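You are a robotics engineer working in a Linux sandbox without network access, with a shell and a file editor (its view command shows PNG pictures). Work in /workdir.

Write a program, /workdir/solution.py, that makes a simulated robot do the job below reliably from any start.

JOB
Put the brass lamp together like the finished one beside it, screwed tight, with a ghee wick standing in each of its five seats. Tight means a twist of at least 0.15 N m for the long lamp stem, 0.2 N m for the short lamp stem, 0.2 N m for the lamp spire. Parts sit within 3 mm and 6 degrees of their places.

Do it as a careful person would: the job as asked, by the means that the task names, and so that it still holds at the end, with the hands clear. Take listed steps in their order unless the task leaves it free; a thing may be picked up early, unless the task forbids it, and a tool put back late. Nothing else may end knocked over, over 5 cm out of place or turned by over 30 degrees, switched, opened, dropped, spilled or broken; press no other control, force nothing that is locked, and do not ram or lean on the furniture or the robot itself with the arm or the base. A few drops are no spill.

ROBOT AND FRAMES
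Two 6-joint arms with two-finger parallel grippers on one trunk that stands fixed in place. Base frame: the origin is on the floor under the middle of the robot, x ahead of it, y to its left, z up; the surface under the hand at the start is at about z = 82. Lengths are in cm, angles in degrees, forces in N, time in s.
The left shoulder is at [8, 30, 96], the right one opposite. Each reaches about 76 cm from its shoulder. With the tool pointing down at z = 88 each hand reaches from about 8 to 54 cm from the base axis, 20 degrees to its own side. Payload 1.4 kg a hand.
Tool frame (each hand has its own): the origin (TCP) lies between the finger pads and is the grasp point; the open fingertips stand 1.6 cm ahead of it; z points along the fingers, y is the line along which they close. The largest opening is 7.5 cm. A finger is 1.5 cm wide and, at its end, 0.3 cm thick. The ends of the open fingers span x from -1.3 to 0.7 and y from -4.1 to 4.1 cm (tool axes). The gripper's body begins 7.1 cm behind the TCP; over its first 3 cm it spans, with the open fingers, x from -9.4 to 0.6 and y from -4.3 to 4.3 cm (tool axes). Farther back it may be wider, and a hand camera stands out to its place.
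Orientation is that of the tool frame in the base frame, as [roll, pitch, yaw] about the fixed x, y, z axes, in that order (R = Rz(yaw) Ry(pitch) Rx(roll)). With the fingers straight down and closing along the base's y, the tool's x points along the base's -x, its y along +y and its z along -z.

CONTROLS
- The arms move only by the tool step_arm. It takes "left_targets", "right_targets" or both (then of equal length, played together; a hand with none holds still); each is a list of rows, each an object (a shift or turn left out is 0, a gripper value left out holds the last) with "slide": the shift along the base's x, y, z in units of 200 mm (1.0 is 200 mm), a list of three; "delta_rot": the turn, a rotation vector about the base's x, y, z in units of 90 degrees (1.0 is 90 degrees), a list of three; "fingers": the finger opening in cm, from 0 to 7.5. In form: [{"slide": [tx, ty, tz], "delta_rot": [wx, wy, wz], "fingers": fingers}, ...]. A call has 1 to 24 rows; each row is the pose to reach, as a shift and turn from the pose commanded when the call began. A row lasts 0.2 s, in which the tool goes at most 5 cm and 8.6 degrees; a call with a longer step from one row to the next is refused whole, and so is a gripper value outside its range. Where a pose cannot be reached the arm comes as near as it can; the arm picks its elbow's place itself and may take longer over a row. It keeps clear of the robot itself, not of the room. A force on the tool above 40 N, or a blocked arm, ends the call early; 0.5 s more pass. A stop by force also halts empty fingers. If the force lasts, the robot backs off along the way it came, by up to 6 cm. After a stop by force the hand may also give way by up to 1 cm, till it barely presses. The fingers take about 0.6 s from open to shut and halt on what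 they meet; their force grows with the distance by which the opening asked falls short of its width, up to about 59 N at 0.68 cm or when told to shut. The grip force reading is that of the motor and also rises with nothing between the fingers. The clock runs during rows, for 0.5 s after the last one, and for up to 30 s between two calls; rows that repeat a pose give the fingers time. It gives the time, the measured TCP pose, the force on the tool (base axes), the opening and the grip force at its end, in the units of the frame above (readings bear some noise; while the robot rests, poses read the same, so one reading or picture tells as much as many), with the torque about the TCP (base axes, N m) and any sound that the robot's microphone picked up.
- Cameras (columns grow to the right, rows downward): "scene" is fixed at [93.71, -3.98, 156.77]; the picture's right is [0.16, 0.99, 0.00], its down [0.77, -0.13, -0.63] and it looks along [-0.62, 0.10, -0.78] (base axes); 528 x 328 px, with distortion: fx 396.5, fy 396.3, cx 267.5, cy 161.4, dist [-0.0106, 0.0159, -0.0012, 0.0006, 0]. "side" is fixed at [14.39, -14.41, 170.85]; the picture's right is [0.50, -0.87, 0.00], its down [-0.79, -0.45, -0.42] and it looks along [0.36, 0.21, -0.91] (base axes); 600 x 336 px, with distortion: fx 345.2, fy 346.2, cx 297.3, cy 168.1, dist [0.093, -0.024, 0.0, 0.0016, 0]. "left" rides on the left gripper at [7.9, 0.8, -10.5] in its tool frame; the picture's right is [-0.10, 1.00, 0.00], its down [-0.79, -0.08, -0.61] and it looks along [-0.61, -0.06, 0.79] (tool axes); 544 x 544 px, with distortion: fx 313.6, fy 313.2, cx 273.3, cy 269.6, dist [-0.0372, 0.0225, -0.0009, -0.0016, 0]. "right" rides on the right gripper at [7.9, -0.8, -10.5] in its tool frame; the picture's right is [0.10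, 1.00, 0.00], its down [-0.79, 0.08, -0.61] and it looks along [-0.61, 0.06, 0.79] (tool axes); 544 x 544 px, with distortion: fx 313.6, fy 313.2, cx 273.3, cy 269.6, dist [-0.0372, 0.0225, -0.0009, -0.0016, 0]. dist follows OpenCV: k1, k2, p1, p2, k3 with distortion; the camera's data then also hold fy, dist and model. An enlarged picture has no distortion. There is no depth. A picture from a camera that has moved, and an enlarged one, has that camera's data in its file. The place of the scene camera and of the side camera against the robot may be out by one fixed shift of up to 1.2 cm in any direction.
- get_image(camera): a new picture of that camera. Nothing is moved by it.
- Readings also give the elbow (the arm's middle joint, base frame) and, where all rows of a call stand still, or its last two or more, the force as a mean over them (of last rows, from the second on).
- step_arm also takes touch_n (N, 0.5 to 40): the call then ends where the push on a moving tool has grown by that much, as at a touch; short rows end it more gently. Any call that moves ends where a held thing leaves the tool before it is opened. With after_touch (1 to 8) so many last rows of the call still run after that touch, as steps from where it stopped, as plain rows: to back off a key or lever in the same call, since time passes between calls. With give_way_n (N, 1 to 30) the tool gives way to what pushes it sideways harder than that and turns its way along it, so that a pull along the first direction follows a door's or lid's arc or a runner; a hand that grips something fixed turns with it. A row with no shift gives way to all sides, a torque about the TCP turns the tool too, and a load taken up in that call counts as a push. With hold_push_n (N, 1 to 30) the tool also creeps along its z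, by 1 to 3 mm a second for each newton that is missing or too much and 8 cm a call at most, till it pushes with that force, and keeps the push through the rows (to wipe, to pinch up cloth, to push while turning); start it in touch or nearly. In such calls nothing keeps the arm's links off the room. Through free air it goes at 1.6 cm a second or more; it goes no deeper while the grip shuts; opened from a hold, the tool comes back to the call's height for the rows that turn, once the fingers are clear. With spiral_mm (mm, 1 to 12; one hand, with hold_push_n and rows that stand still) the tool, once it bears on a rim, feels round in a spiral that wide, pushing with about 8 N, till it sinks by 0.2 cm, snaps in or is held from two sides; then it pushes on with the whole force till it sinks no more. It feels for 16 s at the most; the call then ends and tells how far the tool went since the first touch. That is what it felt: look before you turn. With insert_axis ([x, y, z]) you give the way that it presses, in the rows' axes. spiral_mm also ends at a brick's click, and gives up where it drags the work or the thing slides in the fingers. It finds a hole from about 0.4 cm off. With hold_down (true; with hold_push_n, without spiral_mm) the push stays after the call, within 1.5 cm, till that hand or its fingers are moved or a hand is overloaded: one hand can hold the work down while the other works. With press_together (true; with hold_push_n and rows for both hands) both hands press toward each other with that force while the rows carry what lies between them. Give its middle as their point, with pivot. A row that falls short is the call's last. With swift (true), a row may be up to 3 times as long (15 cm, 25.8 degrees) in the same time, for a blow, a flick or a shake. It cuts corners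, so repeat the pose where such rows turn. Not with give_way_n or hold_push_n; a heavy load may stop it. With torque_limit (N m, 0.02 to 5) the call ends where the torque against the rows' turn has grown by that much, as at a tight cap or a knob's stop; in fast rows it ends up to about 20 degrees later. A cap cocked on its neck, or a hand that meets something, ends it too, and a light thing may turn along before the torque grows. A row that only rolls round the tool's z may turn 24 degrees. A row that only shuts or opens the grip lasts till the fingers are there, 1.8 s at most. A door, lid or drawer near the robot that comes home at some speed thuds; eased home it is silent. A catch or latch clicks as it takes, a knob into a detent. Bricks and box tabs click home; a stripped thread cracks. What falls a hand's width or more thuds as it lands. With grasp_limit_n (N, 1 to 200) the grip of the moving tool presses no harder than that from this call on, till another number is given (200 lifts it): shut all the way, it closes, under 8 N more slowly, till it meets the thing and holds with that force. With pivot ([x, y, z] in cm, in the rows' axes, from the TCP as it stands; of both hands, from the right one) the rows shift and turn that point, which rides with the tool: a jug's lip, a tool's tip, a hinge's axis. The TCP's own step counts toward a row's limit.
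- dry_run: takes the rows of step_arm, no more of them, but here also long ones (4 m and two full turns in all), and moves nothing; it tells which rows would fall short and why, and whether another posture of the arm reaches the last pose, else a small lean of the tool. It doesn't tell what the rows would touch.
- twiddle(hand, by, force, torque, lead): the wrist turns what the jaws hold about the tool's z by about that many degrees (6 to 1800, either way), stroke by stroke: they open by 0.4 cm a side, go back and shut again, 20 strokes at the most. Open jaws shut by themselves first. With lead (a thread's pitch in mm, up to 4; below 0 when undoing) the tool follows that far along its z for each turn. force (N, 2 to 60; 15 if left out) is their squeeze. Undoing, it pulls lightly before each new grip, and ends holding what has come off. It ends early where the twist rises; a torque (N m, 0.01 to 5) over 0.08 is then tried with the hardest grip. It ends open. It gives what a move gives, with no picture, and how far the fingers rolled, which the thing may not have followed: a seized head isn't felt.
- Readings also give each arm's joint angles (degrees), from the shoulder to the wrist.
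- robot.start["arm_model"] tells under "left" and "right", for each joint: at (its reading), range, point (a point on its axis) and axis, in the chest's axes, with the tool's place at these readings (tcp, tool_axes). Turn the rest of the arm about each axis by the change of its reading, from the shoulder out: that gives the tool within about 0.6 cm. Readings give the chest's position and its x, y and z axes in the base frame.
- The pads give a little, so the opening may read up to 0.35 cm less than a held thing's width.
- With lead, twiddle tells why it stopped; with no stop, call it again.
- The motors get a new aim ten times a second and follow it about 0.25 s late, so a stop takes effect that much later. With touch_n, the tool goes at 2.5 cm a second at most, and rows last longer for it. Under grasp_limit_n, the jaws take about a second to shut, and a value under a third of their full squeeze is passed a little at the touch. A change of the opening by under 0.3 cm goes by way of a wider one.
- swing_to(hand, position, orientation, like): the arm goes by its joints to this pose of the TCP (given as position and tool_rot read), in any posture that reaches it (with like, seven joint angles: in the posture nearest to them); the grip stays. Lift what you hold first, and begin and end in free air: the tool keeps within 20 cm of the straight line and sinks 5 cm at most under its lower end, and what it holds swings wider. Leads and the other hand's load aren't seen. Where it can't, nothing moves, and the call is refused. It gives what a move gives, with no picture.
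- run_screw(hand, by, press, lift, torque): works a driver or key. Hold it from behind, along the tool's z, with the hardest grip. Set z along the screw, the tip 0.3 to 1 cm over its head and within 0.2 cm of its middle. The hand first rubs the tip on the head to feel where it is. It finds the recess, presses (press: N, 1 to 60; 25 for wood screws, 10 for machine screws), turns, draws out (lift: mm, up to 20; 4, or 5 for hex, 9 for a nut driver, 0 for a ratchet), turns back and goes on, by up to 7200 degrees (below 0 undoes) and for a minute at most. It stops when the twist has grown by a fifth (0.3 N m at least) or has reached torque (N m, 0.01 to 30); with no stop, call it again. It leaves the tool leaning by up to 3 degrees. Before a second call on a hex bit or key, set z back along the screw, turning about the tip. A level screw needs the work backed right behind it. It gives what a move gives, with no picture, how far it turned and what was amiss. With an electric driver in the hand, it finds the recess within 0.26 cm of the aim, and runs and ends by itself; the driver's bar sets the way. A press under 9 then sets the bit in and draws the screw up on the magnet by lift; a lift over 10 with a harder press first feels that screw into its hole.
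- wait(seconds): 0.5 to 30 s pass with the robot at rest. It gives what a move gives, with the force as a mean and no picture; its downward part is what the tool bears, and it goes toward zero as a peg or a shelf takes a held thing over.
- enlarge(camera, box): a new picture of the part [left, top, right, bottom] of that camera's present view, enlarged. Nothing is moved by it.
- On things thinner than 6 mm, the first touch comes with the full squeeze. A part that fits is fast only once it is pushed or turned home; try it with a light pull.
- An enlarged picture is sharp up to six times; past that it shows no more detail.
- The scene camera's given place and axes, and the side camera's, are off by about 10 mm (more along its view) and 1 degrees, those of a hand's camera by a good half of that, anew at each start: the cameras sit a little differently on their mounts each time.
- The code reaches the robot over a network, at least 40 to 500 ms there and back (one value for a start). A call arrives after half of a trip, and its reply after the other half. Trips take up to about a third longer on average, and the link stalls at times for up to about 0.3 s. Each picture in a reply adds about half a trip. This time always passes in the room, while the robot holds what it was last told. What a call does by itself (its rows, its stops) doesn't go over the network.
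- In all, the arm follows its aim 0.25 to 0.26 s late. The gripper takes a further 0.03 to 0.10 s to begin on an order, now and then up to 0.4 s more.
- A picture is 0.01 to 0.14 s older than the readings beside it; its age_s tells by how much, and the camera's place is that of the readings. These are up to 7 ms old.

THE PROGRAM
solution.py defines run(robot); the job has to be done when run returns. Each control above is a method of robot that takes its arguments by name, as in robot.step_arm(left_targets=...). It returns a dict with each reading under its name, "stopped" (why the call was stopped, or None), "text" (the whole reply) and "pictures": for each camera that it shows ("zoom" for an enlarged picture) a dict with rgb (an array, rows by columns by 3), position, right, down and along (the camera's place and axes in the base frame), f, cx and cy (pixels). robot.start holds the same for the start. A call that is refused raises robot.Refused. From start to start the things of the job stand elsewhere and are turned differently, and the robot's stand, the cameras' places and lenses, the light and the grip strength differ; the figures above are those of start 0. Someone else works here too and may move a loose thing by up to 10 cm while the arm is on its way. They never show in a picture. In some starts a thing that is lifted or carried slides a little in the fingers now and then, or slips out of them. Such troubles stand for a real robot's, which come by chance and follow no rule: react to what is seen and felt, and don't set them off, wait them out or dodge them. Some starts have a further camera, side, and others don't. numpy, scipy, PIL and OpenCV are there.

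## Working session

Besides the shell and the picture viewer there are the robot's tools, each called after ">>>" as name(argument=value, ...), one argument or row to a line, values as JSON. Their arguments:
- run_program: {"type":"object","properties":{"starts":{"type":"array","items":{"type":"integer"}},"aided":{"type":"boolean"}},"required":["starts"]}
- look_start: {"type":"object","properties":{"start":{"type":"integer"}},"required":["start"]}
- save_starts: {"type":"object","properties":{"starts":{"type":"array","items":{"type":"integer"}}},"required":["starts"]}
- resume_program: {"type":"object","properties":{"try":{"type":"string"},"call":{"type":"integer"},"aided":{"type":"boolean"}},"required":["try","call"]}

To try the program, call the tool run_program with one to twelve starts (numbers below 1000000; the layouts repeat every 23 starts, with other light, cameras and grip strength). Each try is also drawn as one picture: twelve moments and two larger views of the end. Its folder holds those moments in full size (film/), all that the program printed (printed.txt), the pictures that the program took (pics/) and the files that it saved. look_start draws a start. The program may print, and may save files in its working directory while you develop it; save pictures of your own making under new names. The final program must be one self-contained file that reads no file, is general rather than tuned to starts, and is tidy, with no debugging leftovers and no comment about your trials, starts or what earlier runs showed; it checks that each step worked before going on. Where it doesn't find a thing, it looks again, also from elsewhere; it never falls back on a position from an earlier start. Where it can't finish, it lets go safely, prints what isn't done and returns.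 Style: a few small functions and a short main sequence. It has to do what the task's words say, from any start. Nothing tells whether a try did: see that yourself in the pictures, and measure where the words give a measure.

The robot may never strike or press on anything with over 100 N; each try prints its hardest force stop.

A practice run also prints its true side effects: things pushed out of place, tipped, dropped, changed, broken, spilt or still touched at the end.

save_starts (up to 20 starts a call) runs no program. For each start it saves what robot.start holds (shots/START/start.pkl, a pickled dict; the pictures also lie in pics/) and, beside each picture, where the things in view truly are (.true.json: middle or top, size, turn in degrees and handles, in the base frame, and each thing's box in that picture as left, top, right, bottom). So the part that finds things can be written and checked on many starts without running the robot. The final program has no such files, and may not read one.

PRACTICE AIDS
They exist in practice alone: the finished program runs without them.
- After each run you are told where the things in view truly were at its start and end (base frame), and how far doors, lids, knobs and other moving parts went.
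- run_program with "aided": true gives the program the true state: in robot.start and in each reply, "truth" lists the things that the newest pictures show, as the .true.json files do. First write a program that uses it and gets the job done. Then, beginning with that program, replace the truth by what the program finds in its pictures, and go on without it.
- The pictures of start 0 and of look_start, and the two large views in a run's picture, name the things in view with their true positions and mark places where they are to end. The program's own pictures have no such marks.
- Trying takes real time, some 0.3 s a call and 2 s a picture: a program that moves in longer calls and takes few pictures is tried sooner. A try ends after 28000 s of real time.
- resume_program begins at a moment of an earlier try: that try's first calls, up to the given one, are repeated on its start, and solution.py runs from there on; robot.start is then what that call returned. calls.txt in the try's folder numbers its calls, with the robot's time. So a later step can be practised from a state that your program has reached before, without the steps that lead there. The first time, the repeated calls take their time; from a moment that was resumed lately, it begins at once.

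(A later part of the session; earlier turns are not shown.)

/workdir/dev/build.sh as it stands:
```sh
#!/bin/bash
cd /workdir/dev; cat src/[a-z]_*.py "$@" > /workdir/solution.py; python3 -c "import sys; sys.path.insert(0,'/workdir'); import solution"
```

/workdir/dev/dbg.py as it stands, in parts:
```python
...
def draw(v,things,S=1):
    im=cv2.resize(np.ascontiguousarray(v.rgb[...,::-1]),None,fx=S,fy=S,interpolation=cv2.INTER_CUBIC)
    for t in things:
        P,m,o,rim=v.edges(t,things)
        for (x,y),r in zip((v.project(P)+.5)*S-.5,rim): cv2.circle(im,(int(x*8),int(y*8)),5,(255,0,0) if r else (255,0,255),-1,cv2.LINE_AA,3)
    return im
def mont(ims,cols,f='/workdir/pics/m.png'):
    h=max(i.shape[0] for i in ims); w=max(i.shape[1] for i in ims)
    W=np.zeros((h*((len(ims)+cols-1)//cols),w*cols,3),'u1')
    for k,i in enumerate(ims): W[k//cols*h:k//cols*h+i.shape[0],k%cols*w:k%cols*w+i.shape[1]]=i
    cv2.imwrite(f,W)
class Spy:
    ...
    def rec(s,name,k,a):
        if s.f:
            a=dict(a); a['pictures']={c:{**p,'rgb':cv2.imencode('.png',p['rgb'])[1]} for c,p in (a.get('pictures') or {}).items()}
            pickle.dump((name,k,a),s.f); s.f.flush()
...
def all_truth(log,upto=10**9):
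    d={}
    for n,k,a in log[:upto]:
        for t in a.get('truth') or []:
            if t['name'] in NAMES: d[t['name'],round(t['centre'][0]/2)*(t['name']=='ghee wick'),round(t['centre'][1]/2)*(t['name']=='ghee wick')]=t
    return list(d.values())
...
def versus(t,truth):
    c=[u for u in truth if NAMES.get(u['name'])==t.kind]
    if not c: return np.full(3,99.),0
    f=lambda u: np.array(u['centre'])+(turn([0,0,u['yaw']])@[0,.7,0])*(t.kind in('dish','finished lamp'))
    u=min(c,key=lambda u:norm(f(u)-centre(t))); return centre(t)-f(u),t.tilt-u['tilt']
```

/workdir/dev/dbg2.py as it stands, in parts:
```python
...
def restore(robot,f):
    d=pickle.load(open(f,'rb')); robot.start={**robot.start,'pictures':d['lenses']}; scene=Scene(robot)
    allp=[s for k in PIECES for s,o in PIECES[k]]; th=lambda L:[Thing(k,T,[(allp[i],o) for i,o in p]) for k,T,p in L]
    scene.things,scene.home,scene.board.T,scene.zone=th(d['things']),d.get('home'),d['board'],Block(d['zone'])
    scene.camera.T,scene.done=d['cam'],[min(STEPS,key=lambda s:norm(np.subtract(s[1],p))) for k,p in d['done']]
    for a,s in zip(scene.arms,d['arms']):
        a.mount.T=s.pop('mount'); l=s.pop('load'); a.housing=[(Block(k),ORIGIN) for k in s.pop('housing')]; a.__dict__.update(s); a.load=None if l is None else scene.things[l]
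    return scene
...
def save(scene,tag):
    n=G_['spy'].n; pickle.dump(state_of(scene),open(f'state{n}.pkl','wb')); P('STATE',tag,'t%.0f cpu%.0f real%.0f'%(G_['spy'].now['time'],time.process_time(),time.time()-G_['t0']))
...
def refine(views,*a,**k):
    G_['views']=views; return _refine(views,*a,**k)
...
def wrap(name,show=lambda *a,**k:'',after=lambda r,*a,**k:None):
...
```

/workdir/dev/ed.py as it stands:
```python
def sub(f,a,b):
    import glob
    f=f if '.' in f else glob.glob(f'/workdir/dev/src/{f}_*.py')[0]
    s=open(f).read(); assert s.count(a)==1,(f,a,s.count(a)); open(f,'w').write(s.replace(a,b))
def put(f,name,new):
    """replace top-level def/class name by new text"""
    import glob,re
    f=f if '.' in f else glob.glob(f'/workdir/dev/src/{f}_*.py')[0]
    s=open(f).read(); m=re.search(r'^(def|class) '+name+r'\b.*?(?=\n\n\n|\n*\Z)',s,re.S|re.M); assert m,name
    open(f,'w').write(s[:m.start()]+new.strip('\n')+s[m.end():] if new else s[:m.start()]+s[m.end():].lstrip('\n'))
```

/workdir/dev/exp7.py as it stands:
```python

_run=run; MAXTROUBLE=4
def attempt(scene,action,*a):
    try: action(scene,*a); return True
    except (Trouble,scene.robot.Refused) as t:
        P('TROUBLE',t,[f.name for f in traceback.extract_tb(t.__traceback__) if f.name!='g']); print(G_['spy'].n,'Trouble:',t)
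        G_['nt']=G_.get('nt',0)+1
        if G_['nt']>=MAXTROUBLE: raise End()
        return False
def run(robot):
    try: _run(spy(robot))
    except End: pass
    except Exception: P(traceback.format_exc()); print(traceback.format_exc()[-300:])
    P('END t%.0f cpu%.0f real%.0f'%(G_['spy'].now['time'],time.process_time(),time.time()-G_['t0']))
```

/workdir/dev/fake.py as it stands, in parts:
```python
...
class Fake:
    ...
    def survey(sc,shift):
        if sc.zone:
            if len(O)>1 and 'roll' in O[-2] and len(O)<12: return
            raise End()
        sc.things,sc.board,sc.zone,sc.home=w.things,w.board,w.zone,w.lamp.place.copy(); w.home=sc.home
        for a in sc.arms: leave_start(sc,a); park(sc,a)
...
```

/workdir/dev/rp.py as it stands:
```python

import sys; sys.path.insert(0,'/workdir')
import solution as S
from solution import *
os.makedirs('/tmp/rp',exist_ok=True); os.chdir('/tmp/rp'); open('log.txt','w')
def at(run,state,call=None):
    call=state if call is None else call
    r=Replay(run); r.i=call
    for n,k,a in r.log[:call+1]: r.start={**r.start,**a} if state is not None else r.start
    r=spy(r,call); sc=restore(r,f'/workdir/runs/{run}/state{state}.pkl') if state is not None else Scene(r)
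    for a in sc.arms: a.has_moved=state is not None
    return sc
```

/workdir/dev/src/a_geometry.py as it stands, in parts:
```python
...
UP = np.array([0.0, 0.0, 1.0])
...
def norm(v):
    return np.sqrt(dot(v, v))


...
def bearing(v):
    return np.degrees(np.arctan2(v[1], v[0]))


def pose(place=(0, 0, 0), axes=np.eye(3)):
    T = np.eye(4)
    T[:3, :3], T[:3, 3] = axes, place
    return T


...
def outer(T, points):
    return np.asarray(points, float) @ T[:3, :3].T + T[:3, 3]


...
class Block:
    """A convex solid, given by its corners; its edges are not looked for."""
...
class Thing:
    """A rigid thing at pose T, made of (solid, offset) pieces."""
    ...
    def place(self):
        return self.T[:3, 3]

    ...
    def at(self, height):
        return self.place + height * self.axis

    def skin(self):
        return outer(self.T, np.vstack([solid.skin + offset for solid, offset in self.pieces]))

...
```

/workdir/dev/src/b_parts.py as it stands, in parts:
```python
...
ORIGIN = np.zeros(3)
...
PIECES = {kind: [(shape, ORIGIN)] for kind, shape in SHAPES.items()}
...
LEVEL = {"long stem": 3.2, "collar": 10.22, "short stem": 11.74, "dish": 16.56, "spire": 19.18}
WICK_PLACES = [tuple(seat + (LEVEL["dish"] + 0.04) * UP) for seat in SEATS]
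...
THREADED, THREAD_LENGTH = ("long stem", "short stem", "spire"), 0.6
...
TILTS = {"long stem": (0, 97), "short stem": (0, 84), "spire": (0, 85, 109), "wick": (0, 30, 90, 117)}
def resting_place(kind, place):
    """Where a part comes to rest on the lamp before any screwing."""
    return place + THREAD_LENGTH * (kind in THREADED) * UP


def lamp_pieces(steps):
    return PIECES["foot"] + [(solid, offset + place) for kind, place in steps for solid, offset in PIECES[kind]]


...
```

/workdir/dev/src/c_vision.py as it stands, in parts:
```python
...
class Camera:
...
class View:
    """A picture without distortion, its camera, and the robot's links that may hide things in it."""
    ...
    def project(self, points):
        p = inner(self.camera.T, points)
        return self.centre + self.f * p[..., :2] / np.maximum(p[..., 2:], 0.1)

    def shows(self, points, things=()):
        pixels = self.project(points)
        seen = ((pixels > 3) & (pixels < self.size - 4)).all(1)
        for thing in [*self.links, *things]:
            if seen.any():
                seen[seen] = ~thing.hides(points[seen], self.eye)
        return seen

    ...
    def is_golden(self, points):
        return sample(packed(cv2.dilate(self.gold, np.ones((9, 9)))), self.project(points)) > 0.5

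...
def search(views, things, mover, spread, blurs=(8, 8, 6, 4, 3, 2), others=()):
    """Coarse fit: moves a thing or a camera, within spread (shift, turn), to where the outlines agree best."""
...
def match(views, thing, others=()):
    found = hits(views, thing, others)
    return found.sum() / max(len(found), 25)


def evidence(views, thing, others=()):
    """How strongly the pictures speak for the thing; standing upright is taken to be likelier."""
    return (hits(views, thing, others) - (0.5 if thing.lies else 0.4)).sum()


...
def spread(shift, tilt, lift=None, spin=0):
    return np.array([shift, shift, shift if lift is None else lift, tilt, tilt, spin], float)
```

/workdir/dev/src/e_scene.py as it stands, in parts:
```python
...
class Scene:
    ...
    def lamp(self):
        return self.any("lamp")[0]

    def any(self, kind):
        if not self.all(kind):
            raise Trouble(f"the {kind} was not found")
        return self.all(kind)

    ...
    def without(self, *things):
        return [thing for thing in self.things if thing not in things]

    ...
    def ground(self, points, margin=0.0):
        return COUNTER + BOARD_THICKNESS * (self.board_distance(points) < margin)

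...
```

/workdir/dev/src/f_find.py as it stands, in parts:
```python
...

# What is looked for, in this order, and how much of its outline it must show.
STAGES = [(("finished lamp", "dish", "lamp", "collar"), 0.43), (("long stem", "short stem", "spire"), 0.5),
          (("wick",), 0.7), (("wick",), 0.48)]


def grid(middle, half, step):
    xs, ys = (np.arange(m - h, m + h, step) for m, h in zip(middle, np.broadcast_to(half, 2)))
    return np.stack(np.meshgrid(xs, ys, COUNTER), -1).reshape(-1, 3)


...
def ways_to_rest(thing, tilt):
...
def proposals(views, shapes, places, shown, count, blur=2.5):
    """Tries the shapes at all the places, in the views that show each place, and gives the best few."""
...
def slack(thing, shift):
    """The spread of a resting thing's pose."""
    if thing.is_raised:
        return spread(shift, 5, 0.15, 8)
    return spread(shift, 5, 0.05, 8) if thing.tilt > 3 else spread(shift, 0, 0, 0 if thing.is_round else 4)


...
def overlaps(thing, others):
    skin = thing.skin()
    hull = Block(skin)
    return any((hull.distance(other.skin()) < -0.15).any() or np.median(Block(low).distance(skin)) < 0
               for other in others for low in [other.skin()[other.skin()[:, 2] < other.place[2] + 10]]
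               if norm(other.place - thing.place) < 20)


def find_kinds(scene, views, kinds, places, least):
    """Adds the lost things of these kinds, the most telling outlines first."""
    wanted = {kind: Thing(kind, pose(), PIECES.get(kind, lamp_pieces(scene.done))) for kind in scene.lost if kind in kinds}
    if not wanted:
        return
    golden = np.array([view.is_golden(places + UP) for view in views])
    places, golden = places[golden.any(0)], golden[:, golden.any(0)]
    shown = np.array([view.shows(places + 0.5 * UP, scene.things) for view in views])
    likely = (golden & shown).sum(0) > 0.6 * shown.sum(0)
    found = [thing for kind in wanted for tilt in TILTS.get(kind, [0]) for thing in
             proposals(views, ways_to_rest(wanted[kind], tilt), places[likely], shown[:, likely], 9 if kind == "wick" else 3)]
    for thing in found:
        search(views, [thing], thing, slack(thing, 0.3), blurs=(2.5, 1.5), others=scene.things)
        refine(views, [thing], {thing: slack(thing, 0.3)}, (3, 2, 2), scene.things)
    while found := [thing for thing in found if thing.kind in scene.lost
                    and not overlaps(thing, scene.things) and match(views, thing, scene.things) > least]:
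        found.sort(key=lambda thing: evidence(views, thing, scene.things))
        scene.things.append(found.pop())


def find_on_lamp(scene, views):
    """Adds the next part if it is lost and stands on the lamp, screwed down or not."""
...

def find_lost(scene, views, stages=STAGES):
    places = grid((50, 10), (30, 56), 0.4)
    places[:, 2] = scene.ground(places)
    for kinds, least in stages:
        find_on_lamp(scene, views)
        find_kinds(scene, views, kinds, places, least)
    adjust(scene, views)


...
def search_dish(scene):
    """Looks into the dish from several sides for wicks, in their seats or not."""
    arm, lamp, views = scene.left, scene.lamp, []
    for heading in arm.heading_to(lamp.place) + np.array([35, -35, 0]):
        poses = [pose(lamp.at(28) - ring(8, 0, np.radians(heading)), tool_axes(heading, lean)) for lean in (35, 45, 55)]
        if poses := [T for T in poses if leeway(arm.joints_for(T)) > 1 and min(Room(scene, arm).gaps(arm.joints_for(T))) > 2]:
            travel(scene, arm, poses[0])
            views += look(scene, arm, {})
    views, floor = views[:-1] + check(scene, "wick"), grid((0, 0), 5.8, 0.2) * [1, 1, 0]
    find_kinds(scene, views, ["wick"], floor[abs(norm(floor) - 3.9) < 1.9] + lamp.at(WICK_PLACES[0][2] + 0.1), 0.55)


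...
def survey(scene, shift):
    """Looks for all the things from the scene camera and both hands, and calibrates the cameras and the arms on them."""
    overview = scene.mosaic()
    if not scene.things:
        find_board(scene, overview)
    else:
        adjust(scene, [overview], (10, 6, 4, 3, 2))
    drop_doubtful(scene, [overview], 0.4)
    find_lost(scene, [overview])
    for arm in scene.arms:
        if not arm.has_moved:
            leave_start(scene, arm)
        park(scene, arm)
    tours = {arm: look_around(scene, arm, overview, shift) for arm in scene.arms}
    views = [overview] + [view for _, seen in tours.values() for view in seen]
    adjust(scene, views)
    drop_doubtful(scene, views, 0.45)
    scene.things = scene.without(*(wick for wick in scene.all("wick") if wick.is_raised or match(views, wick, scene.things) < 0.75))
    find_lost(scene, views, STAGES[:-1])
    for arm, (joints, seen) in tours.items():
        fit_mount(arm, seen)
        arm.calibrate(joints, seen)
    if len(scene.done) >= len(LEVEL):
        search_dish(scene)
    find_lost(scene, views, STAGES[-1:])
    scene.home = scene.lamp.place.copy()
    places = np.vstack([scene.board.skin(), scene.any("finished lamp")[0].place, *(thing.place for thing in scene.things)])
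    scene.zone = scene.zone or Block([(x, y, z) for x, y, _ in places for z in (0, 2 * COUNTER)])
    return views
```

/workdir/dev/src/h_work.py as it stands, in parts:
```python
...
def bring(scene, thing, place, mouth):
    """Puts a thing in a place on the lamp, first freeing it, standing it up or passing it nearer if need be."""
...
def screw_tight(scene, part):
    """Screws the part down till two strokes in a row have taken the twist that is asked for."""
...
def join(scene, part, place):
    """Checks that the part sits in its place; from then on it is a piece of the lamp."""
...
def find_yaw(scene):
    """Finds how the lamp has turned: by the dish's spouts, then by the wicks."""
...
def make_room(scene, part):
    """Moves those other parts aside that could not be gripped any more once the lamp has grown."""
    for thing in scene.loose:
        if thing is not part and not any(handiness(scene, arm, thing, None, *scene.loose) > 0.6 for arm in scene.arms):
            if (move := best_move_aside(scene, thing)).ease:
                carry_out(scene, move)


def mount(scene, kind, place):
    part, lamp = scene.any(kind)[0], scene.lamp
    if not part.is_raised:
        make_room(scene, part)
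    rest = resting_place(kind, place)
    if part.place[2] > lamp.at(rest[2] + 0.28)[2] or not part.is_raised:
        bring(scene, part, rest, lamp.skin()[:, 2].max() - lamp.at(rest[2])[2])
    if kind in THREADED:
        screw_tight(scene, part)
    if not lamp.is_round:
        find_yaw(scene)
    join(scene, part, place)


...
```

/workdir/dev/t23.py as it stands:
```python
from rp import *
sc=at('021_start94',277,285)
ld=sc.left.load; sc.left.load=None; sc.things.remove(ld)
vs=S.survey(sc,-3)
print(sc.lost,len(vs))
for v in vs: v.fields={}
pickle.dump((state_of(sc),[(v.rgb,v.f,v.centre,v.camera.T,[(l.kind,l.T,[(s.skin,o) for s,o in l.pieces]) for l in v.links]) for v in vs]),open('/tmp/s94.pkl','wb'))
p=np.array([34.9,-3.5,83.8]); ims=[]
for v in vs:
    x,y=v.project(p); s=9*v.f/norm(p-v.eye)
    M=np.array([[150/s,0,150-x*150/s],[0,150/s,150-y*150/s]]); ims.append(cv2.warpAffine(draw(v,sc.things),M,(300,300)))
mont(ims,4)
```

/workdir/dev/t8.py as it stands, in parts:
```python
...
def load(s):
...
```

View /workdir/pics/m.png

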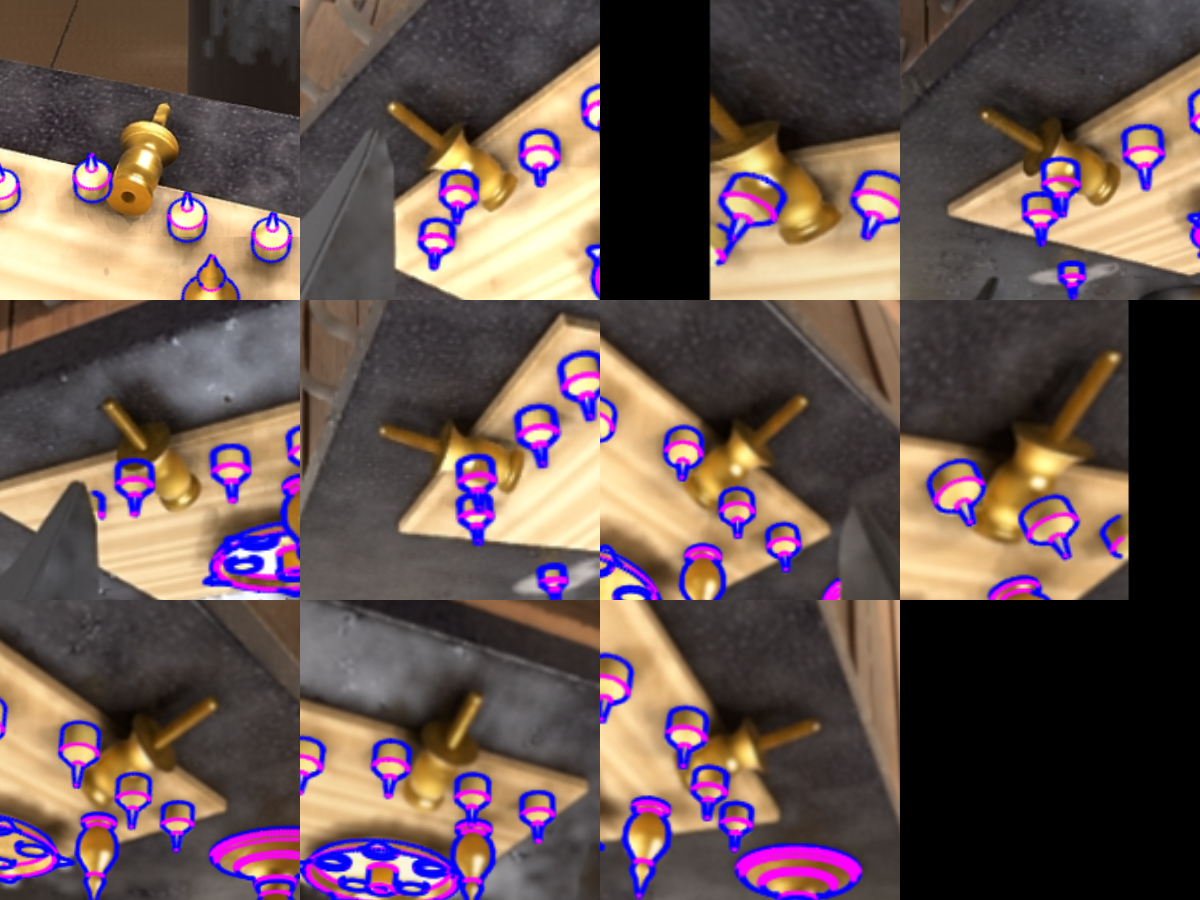

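```bash
cd /workdir/dev; python3 - <<'E'
from ed import *
sub('f','''# What is looked for, in this order, and how much of its outline it must show.
STAGES = [(("finished lamp", "dish", "lamp", "collar"), 0.43), (("long stem", "short stem", "spire"), 0.5),
          (("wick",), 0.7), (("wick",), 0.48)]
''','''# What is looked for, in this order, how much of its outline it must show, and whether it may rest askew.
STAGES = [(("finished lamp", "dish", "lamp", "collar"), 0.43), (THREADED, 0.5), (("wick",), 0.7),
          (LEVEL, 0.48, True), (("wick",), 0.48), (("wick",), 0.52, True)]
''')
sub('f','def find_kinds(scene, views, kinds, places, least):','def find_kinds(scene, views, places, kinds, least, askew=False):')
sub('f','''    for thing in found:
        search(views, [thing], thing, slack(thing, 0.3), blurs=(2.5, 1.5), others=scene.things)
        refine(views, [thing], {thing: slack(thing, 0.3)}, (3, 2, 2), scene.things)
''','''    for thing in found:
        error = spread(0.6, 12, spin=8) if askew else slack(thing, 0.3)
        search(views, [thing], thing, error, blurs=(5, 4, 3) * askew + (2.5, 1.5), others=scene.things)
        refine(views, [thing], {thing: error}, (3, 2, 2), scene.things)
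''')
sub('f','''    for kinds, least in stages:
        find_on_lamp(scene, views)
        find_kinds(scene, views, kinds, places, least)
''','''    for stage in stages:
        find_on_lamp(scene, views)
        find_kinds(scene, views, places, *stage)
''')
sub('f','def find_lost(scene, views, stages=STAGES):','def find_lost(scene, views, stages):')
sub('f','''find_kinds(scene, views, ["wick"], floor[abs(norm(floor) - 3.9) < 1.9] + lamp.at(WICK_PLACES[0][2] + 0.1), 0.55)''','''find_kinds(scene, views, floor[abs(norm(floor) - 3.9) < 1.9] + lamp.at(WICK_PLACES[0][2] + 0.1), ["wick"], 0.55)''')
sub('f','    find_lost(scene, [overview])\n','    find_lost(scene, [overview], [stage for stage in STAGES if len(stage) == 2])\n')
sub('f','STAGES[:-1]','STAGES[:4]'); sub('f','STAGES[-1:]','STAGES[4:]')
E
./build.sh dbg.py dbg2.py exp7.py; time OMP_NUM_THREADS=1 python3 t23.py; tail -12 /tmp/rp/log.txt
```

```text
['short stem'] 11
[285] survey 
[319]   -> survey 11 views lost ['short stem'] done 2 
     dish m58 [55.52 -1.33 82.9 ] tilt0 e[ 1.05 -0.14 -0.  ] dt0 
     lamp m73 [38.53 19.1  82.  ] tilt0 e[ 0.63 -0.4   0.  ] dt0 
     finis m66 [44.85 44.12 82.  ] tilt0 e[ 0.02 -0.16 -0.  ] dt0 
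     spire m83 [45.07  2.81 82.9 ] tilt0 e[ 0.97 -0.29  0.  ] dt0 
     wick m83 [ 53.6  -24.71  82.  ] tilt0 e[ 1.5  -0.21  0.01] dt0 
     wick m73 [39.06  4.89 82.9 ] tilt0 e[ 0.86 -0.41  0.01] dt0 
     wick m60 [ 39.86 -11.24  82.9 ] tilt0 e[ 1.16 -0.44  0.01] dt0 
     wick m56 [37.77 -6.23 82.9 ] tilt0 e[ 1.07 -0.53  0.01] dt0 
     wick m55 [38.99 -0.12 82.9 ] tilt0 e[ 0.99 -0.42  0.01] dt0
real	1m30.802s
user	1m28.888s
sys	0m1.006s
```

View /workdir/pics/m.png

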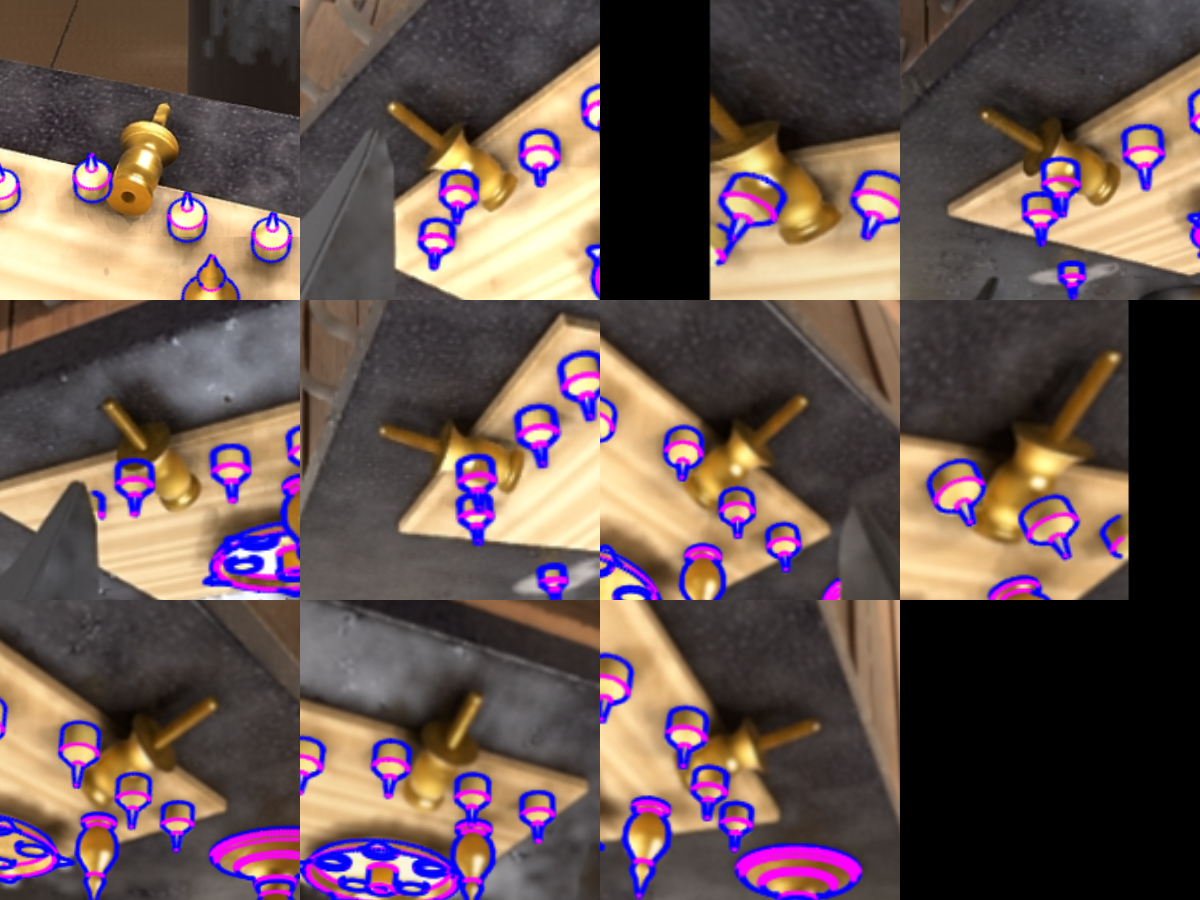

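```bash
cd /workdir/dev; cat > sv.py <<'E'
from rp import *
def load_views(f,run):
    d,L=pickle.load(open(f,'rb')); pickle.dump(d,open('/tmp/st.pkl','wb'))
    class R: pass
    r=R(); n,k,r.start=pickle.load(open(f'/workdir/runs/{run}/rec.pkl','rb'))
    sc=restore(r,'/tmp/st.pkl'); vs=[]
    for rgb,f,c,T,links in L: vs.append(View({'rgb':rgb,'f':f,'cx':c[0],'cy':c[1]},Camera(T),[Thing(k,T,[(Block(s),o) for s,o in p]) for k,T,p in links]))
    return sc,vs
def crops(vs,things,p,r=9):
    ims=[]
    for v in vs:
        x,y=v.project(p); s=r*v.f/norm(p-v.eye)
        M=np.array([[120/s,0,120-x*120/s],[0,120/s,120-y*120/s]]); ims.append(cv2.warpAffine(draw(v,things),M,(240,240)))
    mont(ims,4)
E
cat > t24.py <<'E'
from sv import *
sc,vs=load_views('/tmp/s94.pkl','021_start94')
_p=S.proposals; L=[]
def pr(*a,**k):
    r=_p(*a,**k); L.extend((t,t.at(4.3).copy(),t.tilt,bearing(t.axis)) for t in r); return r
S.proposals=pr
t0=time.time(); find_lost(sc,vs,STAGES[3:4]); print(time.time()-t0,sc.lost)
for t,p,ti,b in L: print(p,'%.0f %.0f'%(ti,b),'->',t.at(4.3),'%.0f %.0f'%(t.tilt,bearing(t.axis)),'m%.2f'%match(vs,t,sc.things),overlaps(t,sc.without(t)))
E
OMP_NUM_THREADS=1 python3 t24.py
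```

```text
22.291003942489624 ['short stem']
[46.   2.8 87.2] 0 0 -> [45.    2.78 84.76] 1 145 m0.29 True
[61.2 -5.2 87.2] 0 0 -> [61.81 -2.8  84.1 ] 35 56 m0.24 True
[43.6 39.2 86.3] 0 0 -> [44.13 41.47 86.97] 29 71 m0.18 True
[37.32 13.52 83.81] 84 -156 -> [37.31 15.67 82.94] 85 -180 m0.18 True
[41.22 39.6  83.81] 84 180 -> [42.3  39.43 83.31] 88 -175 m0.21 True
[34.12 15.63 83.81] 84 -84 -> [33.9  16.74 83.37] 77 -98 m0.11 True
```

```bash
cd /workdir/dev; cat > t25.py <<'E'
from sv import *
sc,views=load_views('/tmp/s94.pkl','021_start94')
places = grid((50, 10), (30, 56), 0.4); places[:, 2] = sc.ground(places)
golden = np.array([view.is_golden(places + UP) for view in views])
places, golden = places[golden.any(0)], golden[:, golden.any(0)]
shown = np.array([view.shows(places + 0.5 * UP, sc.things) for view in views])
likely = (golden & shown).sum(0) > 0.6 * shown.sum(0)
p=np.array([34.9,-3.5,82]); near=norm((places-p)[:,:2])<1
print(likely.sum(),likely[near].sum(),near.sum(),shown[:,near].sum(0),(golden&shown)[:,near].sum(0))
im=np.zeros((600,1120,3),'u1')
for q,l,s in zip(places,likely,shown.sum(0)):
    if l: cv2.circle(im,(int((q[1]+46)*10),int((q[0]-20)*10)),2,(255-20*int(s),20*int(s),20*int(s)),-1)
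cv2.imwrite('/workdir/pics/m.png',im)
for tilt,blur in ((84,2.5),(84,6),(100,2.5),(100,6)):
    print(tilt,blur,[(t.at(4.3).round(1),round(bearing(t.axis))) for t in proposals(views,ways_to_rest(Thing('short stem',pose()),tilt),places[likely],shown[:,likely],6,blur)])
E
OMP_NUM_THREADS=1 python3 t25.py
```

```text
1451 20 20 [11 11 11 11 11 11 11 11 11 11 11 11 11 11 11 11 11 11 11 11] [11 11 11 11 11 11 11 11 11 11 11 11 11 11 11 11 11 11 11 11]
84 2.5 [(array([37.3, 13.5, 83.8]), -156), (array([41.2, 39.6, 83.8]), 180), (array([34.1, 15.6, 83.8]), -84), (array([40.5, 40.4, 83.8]), -84), (array([40.1, 38.4, 83.8]), -84), (array([35.2, -3.8, 83.8]), 168)]
84 6 [(array([36.8, 14. , 83.8]), 180), (array([34.8, -4. , 83.8]), 180), (array([42.4, 39. , 83.8]), -168), (array([35.4, 14.6, 83.8]), -60), (array([40.5, 40.4, 83.8]), -84), (array([37.6, -3.5, 84.7]), -108)]
100 2.5 [(array([34.8, -3.6, 83.8]), 180), (array([39.7, 14.7, 83.8]), 36), (array([44. , 40.3, 83.8]), 72), (array([34.7, 16.8, 83.8]), 96), (array([40.3, 40.4, 83.8]), 96), (array([55.2, 57.7, 83.8]), 48)]
100 6 [(array([34.8, -3.6, 83.8]), 180), (array([39.5, 14.5, 83.8]), 24), (array([34.7, 16.8, 83.8]), 96), (array([44.4, 40.1, 83.8]), 48), (array([40.3, 42.8, 83.8]), 96), (array([56.8,  5.2, 84.7]), 0)]
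```

View /workdir/pics/m.png

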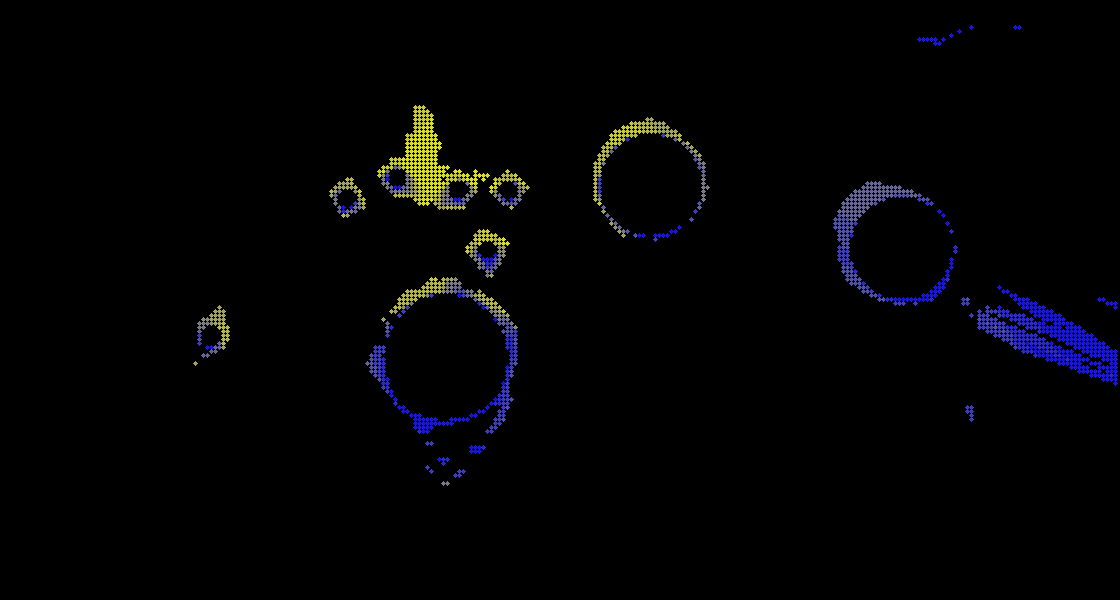

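```bash
cd /workdir/dev; python3 - <<'E'
from ed import *
put('f','find_kinds','''
def golden_places(scene, views, places):
    """The places that look golden though no known thing is there, and which views show each."""
    golden = np.array([view.is_golden(places + UP) for view in views])
    gaps, _ = cKDTree(np.vstack([ORIGIN, *(thing.skin() for thing in scene.things)])).query(places + UP, distance_upper_bound=1)
    some = golden.any(0) & (gaps > 0.7)
    shown = np.array([view.shows(places[some] + 0.5 * UP, scene.things) for view in views])
    likely = (golden[:, some] & shown).sum(0) > 0.6 * shown.sum(0)
    return places[some][likely], shown[:, likely]


def find_kinds(scene, views, places, kinds, least, askew=False):
    """Adds the lost things of these kinds, the most telling outlines first."""
    found = []
    for kind in (kind for kind in scene.lost if kind in kinds):
        shape, likely = Thing(kind, pose(), PIECES.get(kind, lamp_pieces(scene.done))), golden_places(scene, views, places)
        for tilt in TILTS.get(kind, [0]):
            ways = [way for more in ((-14, 0, 14) if askew and tilt else [0]) for way in ways_to_rest(shape, tilt + more)]
            found += proposals(views, ways, *likely, 9 if kind == "wick" else 3)
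    for thing in found:
        error = spread(0.5, 8, spin=8) if askew else slack(thing, 0.3)
        search(views, [thing], thing, error, blurs=(4, 3) * askew + (2.5, 1.5), others=scene.things)
        refine(views, [thing], {thing: error}, (3, 2, 2), scene.things)
    while found := [thing for thing in found if thing.kind in scene.lost
                    and not overlaps(thing, scene.things) and match(views, thing, scene.things) > least]:
        found.sort(key=lambda thing: evidence(views, thing, scene.things))
        scene.things.append(found.pop())
''')
E
./build.sh dbg.py dbg2.py exp7.py;  OMP_NUM_THREADS=1 python3 t24.py
```

```text
27.299960613250732 []
[62.4 -4.4 87.2] 0 0 -> [62.24 -2.38 86.84] 20 66 m0.18 True
[43.6  1.6 87.2] 0 0 -> [45.58  2.8  87.21] 10 -0 m0.29 True
[42.  38.4 86.3] 0 0 -> [42.48 38.01 87.92] 1 -83 m0.22 False
[34.82 -3.6  83.84] 98 180 -> [34.86 -3.69 83.76] 102 -179 m0.84 False
[40.28 40.37 83.84] 98 96 -> [40.19 41.28 83.36] 105 95 m0.29 True
[55.19 57.67 83.84] 98 48 -> [53.16 58.18 84.06] 106 52 m0.32 False
```

```bash
cd /workdir/dev; python3 - <<'E'
from ed import *
put('h','mount','''
def mount(scene, kind, place):
    part, lamp, rest = scene.any(kind)[0], scene.lamp, resting_place(kind, place)
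    if norm(part.place - outer(lamp.T, rest)) > 1 or part.place[2] > lamp.at(rest[2] + 0.28)[2]:
        make_room(scene, part)
        bring(scene, part, rest, lamp.skin()[:, 2].max() - lamp.at(rest[2])[2])
    if kind in THREADED:
        screw_tight(scene, part)
    if not lamp.is_round:
        find_yaw(scene)
    join(scene, part, place)
''')
E
./build.sh dbg.py dbg2.py exp7.py; cat > t26.py <<'E'
from rp import *
for run in sys.argv[1:]:
    t0=time.time(); sc=at(run,None,0)
    try: vs=S.survey(sc,0)
    except BaseException as e: print(run,repr(e)); continue
    tr=all_truth(sc.robot.r.log,sc.robot.r.i); E=np.array([versus(Thing('foot',t.T) if t.kind=='lamp' else t,tr)[0] for t in sc.things])
    print(run,len(vs),sc.lost,'minmatch %.2f'%min(match(vs,t,sc.things) for t in sc.things),'maxerr',abs(E-np.median(E,0)).max(0),'t%.0f'%(time.time()-t0),flush=True)
E
export OMP_NUM_THREADS=1; python3 t26.py 021_start92 021_start93 021_start100 013_start26 & python3 t26.py 021_start103 021_start106 021_start107 020_start81; wait; python3 t18.py 2>&1 | tail -8
```

```text
021_start92 11 [] minmatch 0.57 maxerr [0.18 0.2  0.04] t82
021_start103 11 [] minmatch 0.56 maxerr [0.3  0.25 0.04] t82
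021_start106 11 [] minmatch 0.59 maxerr [0.2  0.11 0.04] t75
021_start93 11 [] minmatch 0.57 maxerr [0.37 0.2  0.04] t86
021_start107 11 [] minmatch 0.62 maxerr [0.1  0.11 0.04] t83
021_start100 11 [] minmatch 0.59 maxerr [0.43 0.22 0.04] t76
013_start26 End('diverged at 14')
020_start81 11 [] minmatch 0.60 maxerr [0.17 0.19 0.14] t63
Traceback (most recent call last):
  File "/workdir/dev/t18.py", line 11, in <module>
    S.find_kinds(sc,views,['wick'],floor[abs(norm(floor)-3.9)<1.9]+sc.lamp.at(WICK_PLACES[0][2]+.1),float(sys.argv[1]))
                                                                                                          ~~~~~~~~^^^
IndexError: list index out of range
```

```bash
cd /workdir/dev; cat t18.py; sed -i "s/S.find_kinds(sc,views,\['wick'\],\(.*\),float(sys.argv\[1\]))/S.find_kinds(sc,views,\1,['wick'],.55)/" t18.py; export OMP_NUM_THREADS=1; timeout 280 python3 t18.py 2>&1 | tail -12; ./build.sh dbg.py; timeout 290 python3 fake.py | cut -c1-200
```

```text
import sys; sys.path.insert(0,'/workdir/dev')
from rl import *
ims=[]
for run,st,call in [('020_start91',632,629),('020_start91',698,695),('020_start63',673,670),('020_start63',723,720),('020_start52',751,748)]:
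    try: sc=at(run,st,call)
    except FileNotFoundError: print('no state',run,st); continue
    sc.things=[t for t in sc.things if not t.is_raised]
    if 'wick' not in sc.lost: sc.things.remove(sc.all('wick')[0])
    t0=time.process_time()
    views=S.check(sc,'wick'); floor=grid((0,0),5.8,.2)*[1,1,0]; n=len(sc.things)
    S.find_kinds(sc,views,['wick'],floor[abs(norm(floor)-3.9)<1.9]+sc.lamp.at(WICK_PLACES[0][2]+.1),float(sys.argv[1]))
    log=sc.robot.r.log; tr_=[u for i in range(call+1,call+4) for u in log[i][2].get('truth') or []]
    print(run,st,len(views),'done',len(sc.done),'%.0fs'%(time.process_time()-t0),[(u['centre'],u['tilt']) for u in log[call+1][2]['truth'] if u['name']=='ghee wick' and u['centre'][2]>95])
    for t in sc.things[n:]: print('   ',t.place,t.tilt,[round(match([v],t,sc.things),2) for v in views],match(views,t,sc.things),versus(t,tr_),versus(Thing('foot',sc.lamp.T),tr_))
    if '91' in run: ims+=[cv2.resize(draw(v,sc.things),None,fx=500/v.size[1],fy=500/v.size[1]) for v in views]
mont(ims,3)
020_start91 632 3 done 5 7s [([50.5, 20.3, 100.3], 90)]
    [ 48.3   19.21 100.33] 91.27323447979117 [np.float64(0.61), np.float64(0.8), np.float64(0.9)] 0.7590361445783133 (array([-0.66, -0.59, -0.  ]), np.float64(1.2732344797911708)) (array([-0.63, -0.61,  0.  ]), np.float64(1.954832928471007e-06))
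020_start91 698 3 done 5 9s [([52.9, 20.5, 100.3], 90)]
    [ 53.21  21.13 100.31] 90.00905952792853 [np.float64(0.6), np.float64(0.6), np.float64(0.94)] 0.6847826086956522 (array([-0.84, -0.5 ,  0.01]), np.float64(0.009059527928528155)) (array([-0.75, -0.47,  0.  ]), np.float64(1.2778570253005761e-06))
020_start63 673 3 done 6 7s [([54.7, 26.7, 100.8], 0)]
020_start63 723 3 done 6 7s [([54.7, 26.7, 100.8], 0)]
020_start52 751 3 done 6 8s [([53.4, 13.9, 100.8], 0)]
0: loR36* loL36 [32 120] coL48(0.9) shL40 [40 105] diL40 spL48 [56 120] wiL44/0.6 [T48 90] wiL44/0.6 wiL52 wiL52 wiL48/0.6 OK [-0.11 -1.26] d20.7 b10.1 t355 cpu12
1: loL40 [40 120] coL32 shL36 [40 120] diL36 spL40 [40 120] wiL56/0.7 [T40 90] wiL44/0.6 wiL40 wiL48 wiL-36>56* wiL40/0.6 OK [0.18 0.18] d23.0 b10.2 t365 cpu16
2: loL40 [40 120] coL36(0.5) shL36 [40 120] diL36 spL44 [40 120] wiL36/0.6 [T40 98] wiL48/0.6 wiL52 wiL52 wiR36* wiL40/0.6 OK [0.13 0.41] d25.3 b7.3 t367 cpu19
3: rollr-136Dl60e0.8 !!the long stem could not be gripped where it was ['mount', 'bring'] rollr-136Dl45e1.3 !!the long stem could not be gripped where it was ['mount', 'bring'] loR44>4(0.2)/0.2* loR44
4: loR36* loL36 [40 98] coL40(0.9) shL36 [40 120] diL36 spL40 [40 120] wiL56/0.8 [T40 98] wiL52/0.6 wiL48 wiL24* wiL48 wiR44>-48* wiL44/0.6 OK [0.84 0.52] d25.9 b7.5 t414 cpu19
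5: Traceback (most recent call last):
  File "/workdir/dev/fake.py", line 48, in one
    try: S.run(r)
         ~~~~~^^^
  File "/workdir/solution.py", line 1655, in run
    attempt(scene, assemble, shift)
    ~~~~~~~^^^^^^^^^^^^^^^^^^^^^^^^
  File "/workdir/dev/fake.py", line 45, in attempt
    try: f(sc,*a); return True
         ~^^^^^^^
  File "/workdir/solution.py", line 1642, in assemble
    survey(scene, shift)
    ~~~~~~^^^^^^^^^^^^^^
  File "/workdir/dev/fake.py", line 43, in survey
    for a in sc.arms: leave_start(sc,a); park(sc,a)
                      ~~~~~~~~~~~^^^^^^
  File "/workdir/solution.py", line 859, in leave_start
    arm.follow([arm.joints_for(moved(start, step * away + rise * UP)) for rise in (0.3, 4, 8)], pace=0.5)
    ~~~~~~~~~~^^^^^^^^^^^^^^^^^^^^^^^^^^^^^^^^^^^^^^^^^^^^^^^^^^^^^^^^^^^^^^^^^^^^^^^^^^^^^^^^^^^^^^^^^^^
  File "/workdir/solution.py", line 660, in follow
    self.send(aims[1:] + aims[-1:] * rest, **options)
    ~~~~~~~~~^^^^^^^^^^^^^^^^^^^^^^^^^^^^^^^^^^^^^^^^
  File "/workdir/solution.py", line 644, in send
    reply = self.robot.step_arm(**{self.name + "_targets": rows}, **options)
  File "/workdir/dev/fake.py", line 16, in step_arm
    assert leeway(solve_joints(pose(-np.array([6,30*(1 if a=='left' else -1),96]))@T))>-1
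           ^^^^^^^^^^^^^^^^^^^^^^^^^^^^^^^^^^^^^^^^^^^^^^^^^^^^^^^^^^^^^^^^^^^^^^^^^^^^^^
AssertionError
 [0. 0.] d19.6 b8.6 t2 cpu0
6: spR44>-40(0.4)* loR44* loL36 [40 120] coR36* coL36(1.0) shL36 [40 120] diL48 spL44 [48 120] wiL56/0.7 [T48 98] wiL44/0.6 wiL52 wiL48 wiL48/0.6 OK [0.23 0.59] d25.3 b6.8 t413 cpu22
7: loL36 [40 82] coR36* coL36 shL40 [48 98] diL44 spL48 [56 105] wiL52/0.6 [T64 90] wiL52/0.6 wiL48 wiL48 wiL48/0.6 OK [-1.89 -2.94] d20.0 b2.0 t353 cpu14
8: loR36* loL36 [40 120] coR36/0.9* coL32 shL36 [40 120] diL44 spL48 [56 120] wiL52/0.8 [T48 98] wiL48/0.6 wiL48 wiL48 wiR36* wiL44/0.6 OK [0.42 0.21] d23.3 b10.1 t422 cpu26
9: loR36* loL32 [32 120] coL44(1.0) shL40 [40 98] diL40 spL48 [56 120] wiL40/0.6 [T48 90] wiL52/0.6 wiL48 wiL-4>56(0.2)* wiL48 wiR44>-48* wiL52/0.6 OK [ 0.18 -0.65] d20.8 b5.5 t412 cpu18
10: loR36* loL36 [32 105] coL40 shL40 [40 98] diL40 spL48 [48 105] wiL52/0.7 [T48 90] wiL52/0.6 wiL48 wiL48 wiL52/0.6 OK [-0.3 -2. ] d20.7 b5.3 t355 cpu13
11: loR36* loL40 [40 52] coR36* coL36 shL48 [56 90] diL44 spL52(0.5) [48 90] wiL52/0.8 [T48 105] wiL56/0.6 wiL44 wiL52 wiL44/0.6 OK [-3.11 -1.32] d20.5 b5.7 t378 cpu21
12: spL36* loR-36>52(0.6)* loL36 [40 120] coL40(0.7) shL36 [40 120] diL36 spL40 [40 120] wiL40/0.6 [T40 82] wiL56/0.6 wiL44 wiL48 wiL44>-48* wiL48/0.6 OK [0.07 0.47] d21.8 b5.9 t412 cpu19
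13: loL48 [40 90] coL40(0.9) shL36 [40 120] diL36 spL40 [40 120] wiL44/0.6 [T40 90] wiL44/0.6 wiL44 wiL48 wiL40>-48* wiL48/0.6 OK [0.04 0.55] d22.7 b11.5 t360 cpu12
14: shL36* loL36 [40 120] coR36* coL44 shL36 [40 120] diL48 spL52(0.7) [40 120] wiL52/0.9 [T40 105] wiL40/0.6 wiL48 wiR36* wiL56 wiL52/0.6 OK [0.44 0.2 ] d22.4 b4.8 t406 cpu21
15: loR36* loL36 [40 60] coL44(0.7) shL40 [40 82] diL40 spL48 [56 120] wiL40/0.6 [T48 82] wiL56/0.6 wiL48 wiL48 wiL48/0.6 OK [-1.78  0.71] d20.9 b9.9 t350 cpu11
16: loL52(0.9) [40 52] coL36 shL36 [40 120] diL36 spL40 [40 120] wiL56/0.6 [T40 75] wiL40/0.6 wiL48 wiL48 wiR48* wiL52/0.6 OK [0.26 0.02] d20.7 b7.5 t358 cpu13
17: loR36* loL36 [32 120] coR36* coL36 shL36 [32 120] diL52 spL44 [48 120] wiL44/0.7 [T48 90] wiL40/0.6 wiL44 wiL52 wiL-36>52* wiL52/0.6 OK [ 0.89 -0.76] d20.8 b13.5 t424 cpu21
18: loR36* loL36 [40 98] coR32* coL36 shL40 [56 105] diL40 spL48 [56 120] wiL44/0.6 [T48 90] wiL48/0.6 wiL56 wiL48 wiL44/0.6 OK [ 0.62 -2.33] d20.7 b7.1 t384 cpu17
19: loL44 [40 120] coL36 shL36 [40 120] diL36 spL40 [40 120] wiL44/1.0 [T40 120] wiL44/0.6 wiL52 wiL52 wiL48/0.6 OK [0.49 0.15] d20.9 b7.4 t333 cpu10
20: loL36 [32 120] coL32 shL36 [40 120] diL40 spL48 [56 120] wiL52/0.7 [T56 98] wiL52/0.6 wiL48 wiL48 wiL44/0.6 OK [0.98 0.32] d26.2 b7.8 t335 cpu10
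21: loR36* loL40 [40 120] coL36 shL36 [40 120] diL36 spL40 [40 120] wiL56/0.8 [T40 105] wiL36/0.6 wiL44 wiL52 wiL52/0.5 OK [ 0.05 -0.81] d20.8 b8.7 t366 cpu16
22: loR36* loL36 [32 120] coL44 shL36 [32 120] diL36 spL48 [40 120] wiL48 [T48 120] wiL44/0.6 wiL48 wiR36* wiL52 wiR-36>56* wiL48/0.6 OK [0.12 0.38] d21.3 b8.6 t424 cpu18
```

```bash
cd /workdir/dev; sed -i 's/96\]))@T))>-1$/96]))@T))>-1.01/' fake.py; sed -i 's/MAXTROUBLE=4/MAXTROUBLE=6/' exp7.py; cat >> dbg2.py <<'E'
wrap('roll',lambda sc,t:save(sc,'roll') or tr(t.kind),lambda r,sc,t:tr(t.kind))
E
./build.sh dbg.py dbg2.py exp7.py; df -h /workdir | tail -1
```

```text
/dev/vda        252G  9.4G   72G  12% /
```

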